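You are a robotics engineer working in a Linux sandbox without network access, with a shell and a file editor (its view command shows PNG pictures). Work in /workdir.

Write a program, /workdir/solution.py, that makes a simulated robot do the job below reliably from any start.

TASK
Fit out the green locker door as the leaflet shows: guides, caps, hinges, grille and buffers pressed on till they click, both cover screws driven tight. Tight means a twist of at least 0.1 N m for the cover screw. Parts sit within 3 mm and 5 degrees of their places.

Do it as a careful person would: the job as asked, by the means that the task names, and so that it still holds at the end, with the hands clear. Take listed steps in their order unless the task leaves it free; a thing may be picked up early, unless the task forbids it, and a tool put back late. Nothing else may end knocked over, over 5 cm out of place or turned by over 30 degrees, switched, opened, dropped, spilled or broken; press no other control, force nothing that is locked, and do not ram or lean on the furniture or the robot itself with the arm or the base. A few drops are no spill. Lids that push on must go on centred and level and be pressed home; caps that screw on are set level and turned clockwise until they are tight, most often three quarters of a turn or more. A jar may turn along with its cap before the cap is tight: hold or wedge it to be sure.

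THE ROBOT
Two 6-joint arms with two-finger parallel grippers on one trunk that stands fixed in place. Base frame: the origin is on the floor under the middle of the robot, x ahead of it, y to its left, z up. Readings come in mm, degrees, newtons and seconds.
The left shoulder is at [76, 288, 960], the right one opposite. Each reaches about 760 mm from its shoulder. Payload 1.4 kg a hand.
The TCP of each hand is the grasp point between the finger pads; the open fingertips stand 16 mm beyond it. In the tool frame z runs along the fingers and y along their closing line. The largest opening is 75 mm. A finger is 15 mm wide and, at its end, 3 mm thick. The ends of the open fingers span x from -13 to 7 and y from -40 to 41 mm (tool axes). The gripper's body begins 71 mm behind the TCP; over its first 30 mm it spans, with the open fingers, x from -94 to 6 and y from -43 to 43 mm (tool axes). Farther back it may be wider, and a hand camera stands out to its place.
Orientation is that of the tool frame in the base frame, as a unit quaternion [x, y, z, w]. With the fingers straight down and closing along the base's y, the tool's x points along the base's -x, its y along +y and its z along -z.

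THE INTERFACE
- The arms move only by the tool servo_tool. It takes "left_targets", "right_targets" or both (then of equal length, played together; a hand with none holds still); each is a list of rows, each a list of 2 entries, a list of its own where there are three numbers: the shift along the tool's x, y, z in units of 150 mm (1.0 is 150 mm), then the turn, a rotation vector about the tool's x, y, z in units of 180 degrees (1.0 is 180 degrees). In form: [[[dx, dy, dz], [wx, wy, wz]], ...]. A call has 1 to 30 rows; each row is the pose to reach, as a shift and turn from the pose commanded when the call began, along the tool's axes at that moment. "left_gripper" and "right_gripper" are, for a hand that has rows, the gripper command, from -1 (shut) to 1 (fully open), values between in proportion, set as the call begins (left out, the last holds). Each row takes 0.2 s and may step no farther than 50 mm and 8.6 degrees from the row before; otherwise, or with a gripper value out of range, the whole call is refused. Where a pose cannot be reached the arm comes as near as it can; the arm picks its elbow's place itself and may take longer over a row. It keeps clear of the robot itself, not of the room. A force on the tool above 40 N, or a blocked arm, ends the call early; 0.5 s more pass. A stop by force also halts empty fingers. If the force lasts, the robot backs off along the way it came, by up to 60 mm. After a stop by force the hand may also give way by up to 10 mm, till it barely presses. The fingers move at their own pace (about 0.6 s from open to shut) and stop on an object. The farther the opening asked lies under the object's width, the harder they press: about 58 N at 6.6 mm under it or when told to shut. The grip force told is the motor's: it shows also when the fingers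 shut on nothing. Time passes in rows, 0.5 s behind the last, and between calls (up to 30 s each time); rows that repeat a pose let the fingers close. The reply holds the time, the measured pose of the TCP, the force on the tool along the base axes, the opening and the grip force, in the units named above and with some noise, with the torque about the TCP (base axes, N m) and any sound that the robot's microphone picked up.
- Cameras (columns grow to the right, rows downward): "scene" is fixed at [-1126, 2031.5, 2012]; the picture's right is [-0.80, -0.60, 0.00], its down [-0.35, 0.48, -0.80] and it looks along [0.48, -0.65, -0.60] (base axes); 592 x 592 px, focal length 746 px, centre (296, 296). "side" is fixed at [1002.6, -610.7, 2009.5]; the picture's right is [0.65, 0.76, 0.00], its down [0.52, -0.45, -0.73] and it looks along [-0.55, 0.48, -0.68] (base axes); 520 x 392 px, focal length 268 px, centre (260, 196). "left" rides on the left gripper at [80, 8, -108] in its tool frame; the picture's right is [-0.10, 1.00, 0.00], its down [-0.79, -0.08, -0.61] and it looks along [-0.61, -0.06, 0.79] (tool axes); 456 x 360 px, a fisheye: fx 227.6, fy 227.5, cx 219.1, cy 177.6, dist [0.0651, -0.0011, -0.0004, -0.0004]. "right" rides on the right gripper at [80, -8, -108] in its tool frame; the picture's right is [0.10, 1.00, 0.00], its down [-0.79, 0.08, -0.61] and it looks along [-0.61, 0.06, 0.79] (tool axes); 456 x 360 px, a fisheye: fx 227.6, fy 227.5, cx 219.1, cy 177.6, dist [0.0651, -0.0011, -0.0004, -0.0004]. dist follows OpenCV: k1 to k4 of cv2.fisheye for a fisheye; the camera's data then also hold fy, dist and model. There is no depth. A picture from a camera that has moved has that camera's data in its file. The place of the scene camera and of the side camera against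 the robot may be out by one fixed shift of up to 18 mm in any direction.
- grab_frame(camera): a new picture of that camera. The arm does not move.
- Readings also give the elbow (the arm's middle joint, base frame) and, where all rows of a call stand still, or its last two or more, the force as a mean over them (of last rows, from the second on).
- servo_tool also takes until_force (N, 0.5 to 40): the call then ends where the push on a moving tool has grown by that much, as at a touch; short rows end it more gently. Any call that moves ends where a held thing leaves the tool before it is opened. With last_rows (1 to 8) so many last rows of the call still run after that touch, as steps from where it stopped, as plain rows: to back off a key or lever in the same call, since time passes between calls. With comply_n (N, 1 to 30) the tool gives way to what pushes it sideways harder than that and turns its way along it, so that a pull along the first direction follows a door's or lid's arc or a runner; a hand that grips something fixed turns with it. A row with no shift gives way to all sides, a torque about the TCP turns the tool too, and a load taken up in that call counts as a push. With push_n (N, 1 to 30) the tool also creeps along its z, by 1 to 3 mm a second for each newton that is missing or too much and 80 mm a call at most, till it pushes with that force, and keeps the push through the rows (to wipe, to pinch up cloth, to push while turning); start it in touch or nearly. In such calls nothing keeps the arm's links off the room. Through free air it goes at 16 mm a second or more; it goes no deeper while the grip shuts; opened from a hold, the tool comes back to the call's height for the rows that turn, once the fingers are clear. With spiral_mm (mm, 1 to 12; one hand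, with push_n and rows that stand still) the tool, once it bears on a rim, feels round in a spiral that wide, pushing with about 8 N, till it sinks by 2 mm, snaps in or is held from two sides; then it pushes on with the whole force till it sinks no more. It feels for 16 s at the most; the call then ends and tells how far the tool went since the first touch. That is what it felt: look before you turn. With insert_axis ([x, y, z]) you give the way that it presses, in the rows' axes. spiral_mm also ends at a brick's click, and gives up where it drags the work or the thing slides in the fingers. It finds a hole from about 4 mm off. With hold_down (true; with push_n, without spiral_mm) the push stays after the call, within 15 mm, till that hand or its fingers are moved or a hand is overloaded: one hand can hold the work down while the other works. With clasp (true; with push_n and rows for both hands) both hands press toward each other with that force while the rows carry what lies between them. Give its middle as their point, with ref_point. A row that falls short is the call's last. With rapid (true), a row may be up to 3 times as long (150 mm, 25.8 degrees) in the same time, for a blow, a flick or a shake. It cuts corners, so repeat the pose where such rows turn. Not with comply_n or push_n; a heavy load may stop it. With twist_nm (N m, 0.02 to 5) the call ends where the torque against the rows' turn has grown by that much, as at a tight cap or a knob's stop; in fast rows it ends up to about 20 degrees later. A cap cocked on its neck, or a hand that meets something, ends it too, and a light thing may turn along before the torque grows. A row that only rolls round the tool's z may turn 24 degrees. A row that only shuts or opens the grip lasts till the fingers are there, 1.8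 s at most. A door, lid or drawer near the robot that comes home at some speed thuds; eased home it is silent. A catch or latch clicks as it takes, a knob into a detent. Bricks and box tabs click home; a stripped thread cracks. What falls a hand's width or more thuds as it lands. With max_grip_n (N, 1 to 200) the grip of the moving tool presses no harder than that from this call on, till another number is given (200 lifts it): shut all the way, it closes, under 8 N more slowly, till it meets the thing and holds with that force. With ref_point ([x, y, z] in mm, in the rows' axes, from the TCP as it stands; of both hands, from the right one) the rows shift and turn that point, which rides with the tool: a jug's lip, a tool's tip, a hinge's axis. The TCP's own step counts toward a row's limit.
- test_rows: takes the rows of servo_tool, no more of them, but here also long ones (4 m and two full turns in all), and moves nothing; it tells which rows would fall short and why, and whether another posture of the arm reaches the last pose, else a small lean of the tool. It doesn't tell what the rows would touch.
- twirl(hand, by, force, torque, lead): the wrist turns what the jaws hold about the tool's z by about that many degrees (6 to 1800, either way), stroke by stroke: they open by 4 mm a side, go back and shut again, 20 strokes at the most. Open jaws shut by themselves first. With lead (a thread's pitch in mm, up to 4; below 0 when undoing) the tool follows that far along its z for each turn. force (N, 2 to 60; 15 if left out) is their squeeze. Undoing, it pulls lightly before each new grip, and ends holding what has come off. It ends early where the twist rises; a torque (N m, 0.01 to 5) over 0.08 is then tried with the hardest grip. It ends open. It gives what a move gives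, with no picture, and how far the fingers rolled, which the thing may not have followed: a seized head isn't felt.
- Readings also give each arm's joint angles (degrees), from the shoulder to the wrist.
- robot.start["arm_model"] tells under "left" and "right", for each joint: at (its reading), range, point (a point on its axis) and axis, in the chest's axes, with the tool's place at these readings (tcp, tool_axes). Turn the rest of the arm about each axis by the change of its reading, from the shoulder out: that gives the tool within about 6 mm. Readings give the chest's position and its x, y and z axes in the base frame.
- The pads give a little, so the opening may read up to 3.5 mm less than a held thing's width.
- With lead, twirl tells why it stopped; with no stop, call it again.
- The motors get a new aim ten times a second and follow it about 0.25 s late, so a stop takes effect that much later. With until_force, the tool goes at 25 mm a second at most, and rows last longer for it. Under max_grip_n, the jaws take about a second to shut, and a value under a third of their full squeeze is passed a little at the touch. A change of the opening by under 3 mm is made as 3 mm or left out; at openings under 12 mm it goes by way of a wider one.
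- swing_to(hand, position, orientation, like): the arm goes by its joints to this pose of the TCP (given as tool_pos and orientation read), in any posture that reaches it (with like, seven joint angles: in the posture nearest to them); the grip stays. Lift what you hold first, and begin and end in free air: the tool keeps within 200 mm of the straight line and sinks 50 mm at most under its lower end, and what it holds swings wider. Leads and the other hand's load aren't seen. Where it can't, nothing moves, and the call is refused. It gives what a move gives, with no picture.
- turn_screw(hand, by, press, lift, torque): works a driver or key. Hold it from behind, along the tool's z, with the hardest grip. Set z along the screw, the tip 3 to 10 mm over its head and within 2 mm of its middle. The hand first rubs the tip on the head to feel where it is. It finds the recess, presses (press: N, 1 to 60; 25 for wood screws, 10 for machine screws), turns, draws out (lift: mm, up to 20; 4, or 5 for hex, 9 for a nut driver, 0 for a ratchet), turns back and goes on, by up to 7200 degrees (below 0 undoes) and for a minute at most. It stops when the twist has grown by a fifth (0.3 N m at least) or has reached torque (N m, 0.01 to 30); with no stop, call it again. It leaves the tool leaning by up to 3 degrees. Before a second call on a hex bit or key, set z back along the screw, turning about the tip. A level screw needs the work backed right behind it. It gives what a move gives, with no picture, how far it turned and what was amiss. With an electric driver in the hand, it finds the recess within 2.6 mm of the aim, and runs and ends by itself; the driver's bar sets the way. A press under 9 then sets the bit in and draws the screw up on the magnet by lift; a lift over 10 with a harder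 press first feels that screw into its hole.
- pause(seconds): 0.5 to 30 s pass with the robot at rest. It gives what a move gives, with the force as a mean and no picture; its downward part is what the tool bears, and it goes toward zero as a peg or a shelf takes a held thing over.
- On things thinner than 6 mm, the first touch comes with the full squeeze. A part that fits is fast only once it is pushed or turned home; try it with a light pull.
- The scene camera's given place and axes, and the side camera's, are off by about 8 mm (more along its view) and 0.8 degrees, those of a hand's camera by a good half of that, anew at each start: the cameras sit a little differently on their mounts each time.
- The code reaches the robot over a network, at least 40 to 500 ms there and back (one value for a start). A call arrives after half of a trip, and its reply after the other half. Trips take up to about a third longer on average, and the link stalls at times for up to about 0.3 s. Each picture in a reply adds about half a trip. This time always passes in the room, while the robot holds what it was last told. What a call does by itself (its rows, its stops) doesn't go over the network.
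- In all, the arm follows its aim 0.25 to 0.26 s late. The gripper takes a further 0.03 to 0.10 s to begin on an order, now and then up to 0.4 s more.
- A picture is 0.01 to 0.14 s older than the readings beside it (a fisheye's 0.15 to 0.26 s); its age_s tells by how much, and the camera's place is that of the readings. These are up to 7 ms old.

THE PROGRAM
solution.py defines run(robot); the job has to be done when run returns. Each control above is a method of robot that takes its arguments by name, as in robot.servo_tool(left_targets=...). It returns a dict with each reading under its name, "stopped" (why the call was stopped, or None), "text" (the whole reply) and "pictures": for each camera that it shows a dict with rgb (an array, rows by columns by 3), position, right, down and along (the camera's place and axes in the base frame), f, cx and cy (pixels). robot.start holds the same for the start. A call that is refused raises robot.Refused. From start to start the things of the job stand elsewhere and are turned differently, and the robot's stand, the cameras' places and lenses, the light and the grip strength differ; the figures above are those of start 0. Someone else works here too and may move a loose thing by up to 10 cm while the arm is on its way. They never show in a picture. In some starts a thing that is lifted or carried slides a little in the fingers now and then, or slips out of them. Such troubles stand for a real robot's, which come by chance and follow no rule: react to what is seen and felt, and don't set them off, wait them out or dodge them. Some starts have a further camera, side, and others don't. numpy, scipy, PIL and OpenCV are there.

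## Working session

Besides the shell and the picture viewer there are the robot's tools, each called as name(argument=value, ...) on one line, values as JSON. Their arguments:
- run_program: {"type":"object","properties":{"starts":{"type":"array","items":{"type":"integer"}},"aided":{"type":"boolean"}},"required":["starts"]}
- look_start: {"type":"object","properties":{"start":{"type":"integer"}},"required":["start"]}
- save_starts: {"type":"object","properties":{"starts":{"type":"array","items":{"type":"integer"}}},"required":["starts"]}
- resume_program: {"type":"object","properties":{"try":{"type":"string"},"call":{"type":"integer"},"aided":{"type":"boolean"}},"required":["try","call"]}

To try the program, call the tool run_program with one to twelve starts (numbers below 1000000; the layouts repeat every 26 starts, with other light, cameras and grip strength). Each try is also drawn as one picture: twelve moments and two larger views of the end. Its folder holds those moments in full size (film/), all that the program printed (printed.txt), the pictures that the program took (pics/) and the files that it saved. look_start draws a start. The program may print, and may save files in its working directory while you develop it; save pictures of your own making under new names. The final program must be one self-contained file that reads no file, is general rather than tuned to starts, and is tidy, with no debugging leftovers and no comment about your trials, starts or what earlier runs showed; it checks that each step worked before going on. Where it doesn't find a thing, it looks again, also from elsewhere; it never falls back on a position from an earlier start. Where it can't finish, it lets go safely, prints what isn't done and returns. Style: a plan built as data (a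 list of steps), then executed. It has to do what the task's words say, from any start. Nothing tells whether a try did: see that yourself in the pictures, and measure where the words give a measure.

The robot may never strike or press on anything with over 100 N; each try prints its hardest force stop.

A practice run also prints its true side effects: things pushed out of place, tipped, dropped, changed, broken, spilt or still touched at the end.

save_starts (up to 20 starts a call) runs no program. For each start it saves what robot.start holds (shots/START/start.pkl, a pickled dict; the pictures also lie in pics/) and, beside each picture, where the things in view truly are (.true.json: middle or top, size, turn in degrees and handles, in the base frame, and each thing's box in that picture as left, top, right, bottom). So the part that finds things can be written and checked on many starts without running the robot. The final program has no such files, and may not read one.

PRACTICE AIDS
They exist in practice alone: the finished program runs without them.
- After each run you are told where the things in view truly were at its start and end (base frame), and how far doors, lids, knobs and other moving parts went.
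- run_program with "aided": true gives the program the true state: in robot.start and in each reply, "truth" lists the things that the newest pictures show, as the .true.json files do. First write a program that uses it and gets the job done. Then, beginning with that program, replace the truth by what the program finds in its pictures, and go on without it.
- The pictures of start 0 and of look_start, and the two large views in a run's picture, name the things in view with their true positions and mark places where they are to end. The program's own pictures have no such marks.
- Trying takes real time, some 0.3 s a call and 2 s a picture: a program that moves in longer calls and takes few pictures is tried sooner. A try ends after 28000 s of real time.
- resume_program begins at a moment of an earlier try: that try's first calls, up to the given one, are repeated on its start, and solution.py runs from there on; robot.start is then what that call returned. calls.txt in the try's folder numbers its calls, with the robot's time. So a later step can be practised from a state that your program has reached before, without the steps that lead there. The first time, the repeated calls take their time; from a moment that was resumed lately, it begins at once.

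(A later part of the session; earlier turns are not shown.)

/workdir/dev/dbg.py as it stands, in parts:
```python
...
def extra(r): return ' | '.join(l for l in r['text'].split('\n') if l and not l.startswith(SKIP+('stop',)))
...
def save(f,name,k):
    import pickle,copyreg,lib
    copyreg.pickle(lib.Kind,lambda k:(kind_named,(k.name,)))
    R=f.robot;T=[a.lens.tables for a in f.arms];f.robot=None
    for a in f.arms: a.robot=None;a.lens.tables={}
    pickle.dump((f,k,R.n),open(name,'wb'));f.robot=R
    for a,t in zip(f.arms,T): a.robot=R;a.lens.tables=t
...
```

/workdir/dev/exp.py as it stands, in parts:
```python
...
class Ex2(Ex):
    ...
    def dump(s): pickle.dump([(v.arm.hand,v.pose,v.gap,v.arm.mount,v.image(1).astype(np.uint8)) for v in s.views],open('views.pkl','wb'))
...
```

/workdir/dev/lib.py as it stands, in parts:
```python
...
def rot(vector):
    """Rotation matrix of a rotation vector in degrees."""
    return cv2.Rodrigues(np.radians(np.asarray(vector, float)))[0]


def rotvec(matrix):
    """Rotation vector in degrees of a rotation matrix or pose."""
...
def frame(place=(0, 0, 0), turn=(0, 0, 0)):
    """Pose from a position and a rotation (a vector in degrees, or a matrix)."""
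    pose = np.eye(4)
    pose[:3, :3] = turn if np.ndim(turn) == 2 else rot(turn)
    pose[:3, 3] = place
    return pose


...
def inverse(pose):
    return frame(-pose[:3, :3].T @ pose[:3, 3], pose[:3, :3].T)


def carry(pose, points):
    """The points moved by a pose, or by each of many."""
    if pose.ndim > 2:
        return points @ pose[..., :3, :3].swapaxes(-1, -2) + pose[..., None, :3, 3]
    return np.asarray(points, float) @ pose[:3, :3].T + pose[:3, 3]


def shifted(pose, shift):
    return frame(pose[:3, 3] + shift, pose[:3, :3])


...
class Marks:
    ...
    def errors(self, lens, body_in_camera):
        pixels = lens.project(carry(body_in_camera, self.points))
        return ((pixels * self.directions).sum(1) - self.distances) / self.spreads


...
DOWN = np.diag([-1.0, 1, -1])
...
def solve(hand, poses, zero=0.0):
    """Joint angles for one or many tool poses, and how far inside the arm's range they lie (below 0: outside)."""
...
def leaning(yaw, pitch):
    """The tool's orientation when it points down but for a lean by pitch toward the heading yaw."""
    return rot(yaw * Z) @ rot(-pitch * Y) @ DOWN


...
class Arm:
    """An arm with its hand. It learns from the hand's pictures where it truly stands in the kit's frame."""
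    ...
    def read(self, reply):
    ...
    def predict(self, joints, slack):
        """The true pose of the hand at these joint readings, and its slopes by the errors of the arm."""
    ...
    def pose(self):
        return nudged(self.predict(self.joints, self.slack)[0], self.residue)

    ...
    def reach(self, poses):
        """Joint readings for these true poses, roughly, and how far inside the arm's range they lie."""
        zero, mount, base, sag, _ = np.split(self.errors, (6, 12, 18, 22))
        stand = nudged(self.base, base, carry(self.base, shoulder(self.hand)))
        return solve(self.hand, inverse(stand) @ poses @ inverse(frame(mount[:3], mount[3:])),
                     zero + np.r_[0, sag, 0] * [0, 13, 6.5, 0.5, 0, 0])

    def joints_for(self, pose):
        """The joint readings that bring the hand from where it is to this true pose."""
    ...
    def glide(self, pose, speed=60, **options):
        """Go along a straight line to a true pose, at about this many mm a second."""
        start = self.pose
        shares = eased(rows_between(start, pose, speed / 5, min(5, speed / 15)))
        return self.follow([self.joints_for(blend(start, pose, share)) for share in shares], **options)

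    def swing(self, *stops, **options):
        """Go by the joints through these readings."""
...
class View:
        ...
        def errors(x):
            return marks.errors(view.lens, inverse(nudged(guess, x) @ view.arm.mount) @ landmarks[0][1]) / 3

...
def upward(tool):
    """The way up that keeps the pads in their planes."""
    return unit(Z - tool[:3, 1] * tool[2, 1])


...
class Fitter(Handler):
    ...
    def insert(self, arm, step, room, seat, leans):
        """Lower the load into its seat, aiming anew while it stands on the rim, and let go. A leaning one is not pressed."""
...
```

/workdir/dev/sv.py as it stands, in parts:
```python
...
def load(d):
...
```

```bash
cd /workdir; python -c "
from PIL import Image
im=Image.open('runs/033_start97/film/11_2945s.png');print(im.size)
a=Image.open('runs/033_start97/film.png').crop((0,520,1280,1000));a.save('v/a.png')"; ls runs/032_start97/pics | tail -3
```

```text
(640, 400)
964_right.png
999_right.json
999_right.png
```

View /workdir/v/a.png

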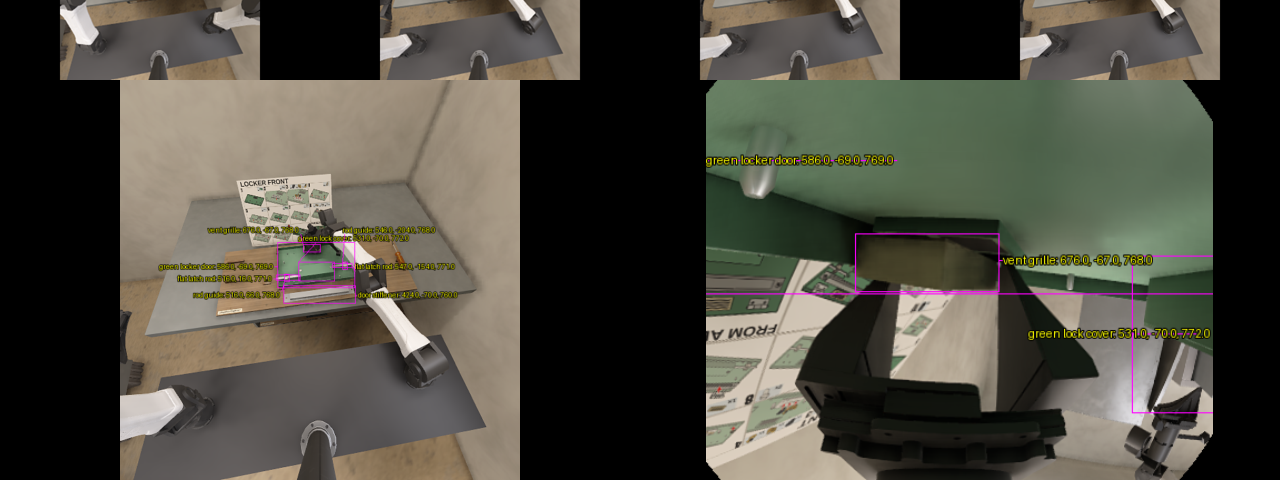

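```bash
cd /workdir; grep "out of reach" runs/032_start97/trace.txt | sed -e 's/  */ /g' -e 's/F \[.*can: row [0-9, ]*//' -e 's/(1 is at the shoulder)//' -e 's/{.*}//' | cut -c1-110 | awk 'NR%4==1' | head -16; cat > solution.py <<'EOF'
import sys; sys.path.insert(0,'/workdir/dev')
import lib,dbg,pickle,numpy as np
from lib import *
def run(robot):
    f,k,n=pickle.load(open('/workdir/runs/032_start97/state16.pkl','rb'));f.robot=robot
    for a in f.arms: a.robot=robot;a.read(robot.start)
    a=f.arms[1];a.residue*=0
    print('joints',a.joints,robot.start['right_joint angles'],'pose',a.pose[:3,3],'zero',a.errors[:6],'sag',a.errors[18:22],'margin',a.reach(a.pose)[1])
    print('back',a.joints_for(a.pose), a.reach(a.pose)[0])
    up=upward(a.pose)
    for d in (5,10,20,30):
        j=a.joints_for(shifted(a.pose,-d*up));print(d,j,a.predict(j,a.slack)[0][:3,3],a.reach(shifted(a.pose,-d*up))[1])
    for k in range(4):
        a.glide(shifted(a.pose,-5*up),40);print(a.joints,a.pose[:3,3],dbg.extra(a.reply)[:200])
EOF
```

```text
2985.8 r 6  [76.6 -0. 59.6] (row 1: joint 3 at its end ; short by 6.0 mm and 3.0 degrees)
3035.8 r 10  [72.8 -1.2 36.6] (row 6: joint 3 at its end ; short by 0.0 mm and 0.0 degrees) | the right tool w
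3241.7 r 2  [ 29.6 -166.4 138.8] (row 1: joint 3, 4 at its end ; short by 5.0 mm and 1.0 degrees)
3333.5 r 15  [40.6 8.2 98.8] (row 7: joint 6 at its end ; short by 2.0 mm and 6.0 degrees)
3339.1 r 1  [40.6 8.5 96.9] (row 1: joint 6 at its end ; short by 4.0 mm and 2.0 degrees)
3343.8 r 1  [39.2 7.7 91.3] (row 1: joint 6 at its end ; short by 5.0 mm and 2.0 degrees)
3348.6 r 1  [35.7 6.5 80.4] (row 1: joint 6 at its end ; short by 4.0 mm and 1.0 degrees)
3361.9 r 1  [36.3 8.9 66.3] (row 1: joint 6 at its end ; short by 5.0 mm and 1.0 degrees)
3485.0 r 6  [ 34.9 -25.9 117.5] (row 1: joint 6 at its end ; short by 21.0 mm and 5.0 degrees)
3545.9 r 24  [ -92.7 -471.2 73.1] (row 2: joint 3, 4 at its end ; short by 11.0 mm and 1.0 degrees)
3616.2 r 3  [ -71.9 -390.2 49.3] (row 1: joint 3, 4 at its end ; short by 12.0 mm and 1.0 degrees)
3622.3 r 3  [ -74. -387.7 48.6] (row 1: joint 3, 4 at its end ; short by 14.0 mm and 0.0 degrees)
3628.6 r 3  [ -75.3 -387.8 48.5] (row 1: joint 3, 4 at its end ; short by 15.0 mm and 0.0 degrees)
3633.8 r 27  [ -75.4 -387.8 49.4] (row 1: joint 3, 4 at its end ; short by 23.0 mm and 8.0 degrees)
```

resume_program(try="032_start97", call=1318)

```text
start 97: the program ran to its end; ended at 2946 s after 4 calls; force stops 0; side effects: none; picture: runs/034_start97/film.png
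truly, at the start (base frame, mm): lock case middle [450.0, 149.0, 757.0], turned 177.0 degrees; latch follower middle [369.0, 230.0, 754.0], turned 154.0 degrees; profile barrel middle [597.0, 184.0, 765.0], turned -74.0 degrees; dead bolt middle [652.0, 215.0, 764.0], turned 102.0 degrees; flat latch rod middle [590.0, 275.0, 766.0], turned 0.0 degrees; flat latch rod middle [590.0, 325.0, 766.0], turned 0.0 degrees; green lock cover middle [439.0, -473.0, 768.0], turned 94.0 degrees; door stiffener middle [423.0, -70.0, 760.0], turned -90.0 degrees; rod guide middle [367.0, 78.0, 748.0], turned 136.0 degrees; push cap middle [605.0, -281.0, 761.0], turned 80.0 degrees; clip-on hinge middle [392.0, -303.0, 765.0], turned 7.0 degrees; cover screw middle [445.0, -258.0, 756.0], turned 58.0 degrees; rod guide middle [442.0, 301.0, 760.0], turned 130.0 degrees; push cap middle [643.0, -308.0, 761.0], turned -146.0 degrees; clip-on hinge middle [532.0, -386.0, 765.0], turned 33.0 degrees; cover screw middle [379.0, -273.0, 744.0], turned -177.0 degrees
truly, at the end (base frame, mm): lock case middle [531.0, -70.0, 760.0], turned -89.0 degrees; latch follower middle [531.0, -70.0, 769.0], turned 90.0 degrees; flat latch rod middle [547.0, -155.0, 771.0], turned -90.0 degrees; flat latch rod middle [516.0, 15.0, 771.0], turned 90.0 degrees; green lock cover middle [531.0, -70.0, 772.0], turned 91.0 degrees; door stiffener middle [424.0, -70.0, 760.0], turned -90.0 degrees; rod guide middle [546.0, -205.0, 768.0], turned -90.0 degrees; push cap middle [605.0, -281.0, 761.0], turned 80.0 degrees; clip-on hinge middle [394.0, -310.0, 765.0], turned 7.0 degrees; cover screw middle [531.0, -2.0, 783.0], turned 159.0 degrees; rod guide middle [516.0, 65.0, 768.0], turned 90.0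 degrees; push cap middle [644.0, -308.0, 761.0], turned -146.0 degrees; door buffer middle [719.0, -220.0, 759.0], turned -173.0 degrees; clip-on hinge middle [533.0, -386.0, 765.0], turned 33.0 degrees; cover screw middle [531.0, -138.0, 783.0], turned 21.0 degrees; vent grille middle [667.0, -70.0, 766.0], turned 90.0 degrees
joints [ 16.9  71.8 -56.5 -53.9  22.7  43.2] [16.9, 71.8, 0.0, 33.5, 36.1, 67.3, -43.2] pose [ 76.6 -14.8  62.2] zero [ 0.   2.4 -3.8  8.1 -2.9 -3.5] sag [-0.  -0.2  0.5  0.4] margin 2.0204299497527813
back [ 16.9  71.8 -56.5 -53.9  22.7  43.2] [ 16.7  71.7 -56.6 -53.6  22.5  43.1]
5 [ 16.7  72.1 -55.9 -54.7  22.7  43.2] [ 77.6 -16.5  57. ] 2.183327074809654
10 [ 16.5  72.4 -55.4 -55.5  22.7  43.3] [ 78.6 -18.2  52. ] 2.322013722908963
20 [ 16.3  73.2 -54.8 -56.9  22.8  43.4] [ 80.3 -20.2  42.1] 2.5266045736732963
30 [ 16.2  74.1 -54.4 -58.2  22.9  43.5] [ 81.5 -20.9  32.2] 2.633968970269308
[ 16.7  73.1 -57.2 -54.2  22.7  43.4] [ 77.6 -14.3  54. ] 
[ 16.5  73.2 -55.9 -55.7  22.8  43.9] [ 78.5 -14.3  47.6] 
[ 16.5  73.7 -55.8 -56.1  22.8  44. ] [ 78.7 -14.7  42.7] 
[ 16.5  74.1 -55.6 -56.9  22.8  44.1] [ 79.3 -14.5  37.4]
```

```bash
cd /workdir
cat > solution.py <<'EOF'
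import sys; sys.path.insert(0,'/workdir/dev')
import lib,dbg,pickle,numpy as np
from lib import *
def run(robot):
    a=Arm(robot,'right');rng=np.random.default_rng(0);out=[]
    a.swing(solve('right',frame((380,-300,900),leaning(0,10)))[0],still=3)
    P0=a.read_pose
    while len(out)<900:
        T=frame((rng.uniform(250,360),rng.uniform(-520,0),rng.uniform(748,830)),rot(rng.uniform(-70,70)*Z)@rot(-rng.uniform(0,55)*Y)@rot(rng.uniform(-180,180)*Z)@DOWN)
        j,m=solve('right',T)
        w=carry(T,(-44,0,-166))
        if m<3 or not 130<w[0]<250: continue
        row=inverse(P0)@T
        try: r=robot.test_rows(right_targets=[[(row[:3,3]/150).tolist(),(rotvec(row)/180).tolist()]])
        except robot.Refused as e: r={'text':'REF '+str(e)}
        out.append((T,j,r['text']))
    pickle.dump(out,open('body.pkl','wb'))
EOF
```

```text
(no output)
```

run_program(starts=[9])

```text
start 9: the program ran to its end; ended at 197 s after 901 calls; force stops 0; side effects: none; picture: runs/035_start9/film.png
truly, at the start (base frame, mm): lock case middle [345.0, 225.0, 757.0], turned -90.0 degrees; latch follower middle [420.0, 205.0, 766.0], turned -90.0 degrees; profile barrel middle [490.0, 205.0, 765.0], turned -90.0 degrees; dead bolt middle [652.0, 257.0, 747.0], turned -4.0 degrees; flat latch rod middle [490.0, 325.0, 766.0], turned 0.0 degrees; flat latch rod middle [490.0, 375.0, 766.0], turned 0.0 degrees; green lock cover middle [390.0, -355.0, 768.0], turned 0.0 degrees; door stiffener middle [323.0, -20.0, 760.0], turned -90.0 degrees; rod guide middle [578.0, 420.0, 754.0], turned 113.0 degrees; door buffer middle [600.0, -245.0, 759.0], turned 110.0 degrees; clip-on hinge middle [443.0, -230.0, 765.0], turned -15.0 degrees; cover screw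 middle [315.0, -285.0, 756.0], turned 149.0 degrees; rod guide middle [469.0, 287.0, 760.0], turned -122.0 degrees; push cap middle [547.0, -301.0, 761.0], turned -173.0 degrees; door buffer middle [621.0, -177.0, 759.0], turned 29.0 degrees; clip-on hinge middle [529.0, -358.0, 765.0], turned 62.0 degrees
truly, at the end (base frame, mm): lock case middle [345.0, 225.0, 757.0], turned -90.0 degrees; latch follower middle [420.0, 205.0, 766.0], turned -90.0 degrees; profile barrel middle [490.0, 205.0, 765.0], turned -90.0 degrees; dead bolt middle [652.0, 257.0, 747.0], turned -4.0 degrees; flat latch rod middle [490.0, 325.0, 766.0], turned 0.0 degrees; flat latch rod middle [490.0, 375.0, 766.0], turned 0.0 degrees; green lock cover middle [390.0, -355.0, 768.0], turned 0.0 degrees; door stiffener middle [323.0, -20.0, 760.0], turned -90.0 degrees; rod guide middle [578.0, 420.0, 754.0], turned 113.0 degrees; door buffer middle [600.0, -245.0, 759.0], turned 110.0 degrees; clip-on hinge middle [443.0, -230.0, 765.0], turned -15.0 degrees; cover screw middle [315.0, -285.0, 756.0], turned 149.0 degrees; rod guide middle [469.0, 287.0, 760.0], turned -122.0 degrees; push cap middle [547.0, -301.0, 761.0], turned -173.0 degrees; door buffer middle [621.0, -177.0, 759.0], turned 29.0 degrees; clip-on hinge middle [529.0, -358.0, 765.0], turned 62.0 degrees
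```

```bash
cd /workdir; wc -l src/*.py; ls dev
```

```text
   257 src/10_geometry.py
   116 src/20_models.py
    90 src/25_kinds.py
   229 src/30_vision.py
    68 src/40_kinematics.py
   215 src/50_arm.py
   156 src/60_bench.py
   358 src/64_finding.py
   332 src/66_routes.py
   218 src/70_survey.py
   179 src/74_handling.py
   315 src/76_fitting.py
    66 src/80_plan.py
     2 src/99_debug.py
  2601 total
__pycache__
ba0.pkl
ba0.py
base0.py
build.py
c1.py
cam.py
d1.py
dbg.py
e1.py
e2.py
e3.py
ed.py
exp.py
f1.py
f2.py
f3.py
f4.py
f5.py
fit_hand.py
fit_hand2.py
fp.py
fq.py
g1.py
h.py
hand0.pkl
j1.py
j2.py
kin.py
l1.pkl
l1.py
l2.py
l3.py
l4.py
l5.py
l6.py
last.sh
lib.py
m.py
mont.py
o1.py
o2.py
o3.py
o4.py
o5.py
o6.py
o7.py
p2.py
p3.py
p4.py
pl.py
plot.py
ps.py
q1.py
q2.py
r6.py
refine.py
rs.py
s1.py
s2.py
s3.py
s4.py
s5.py
s6.py
s7.py
scene6.pkl
sf.py
shape.json
shape.py
sv.py
t.sh
wrap.py
x1.py
```

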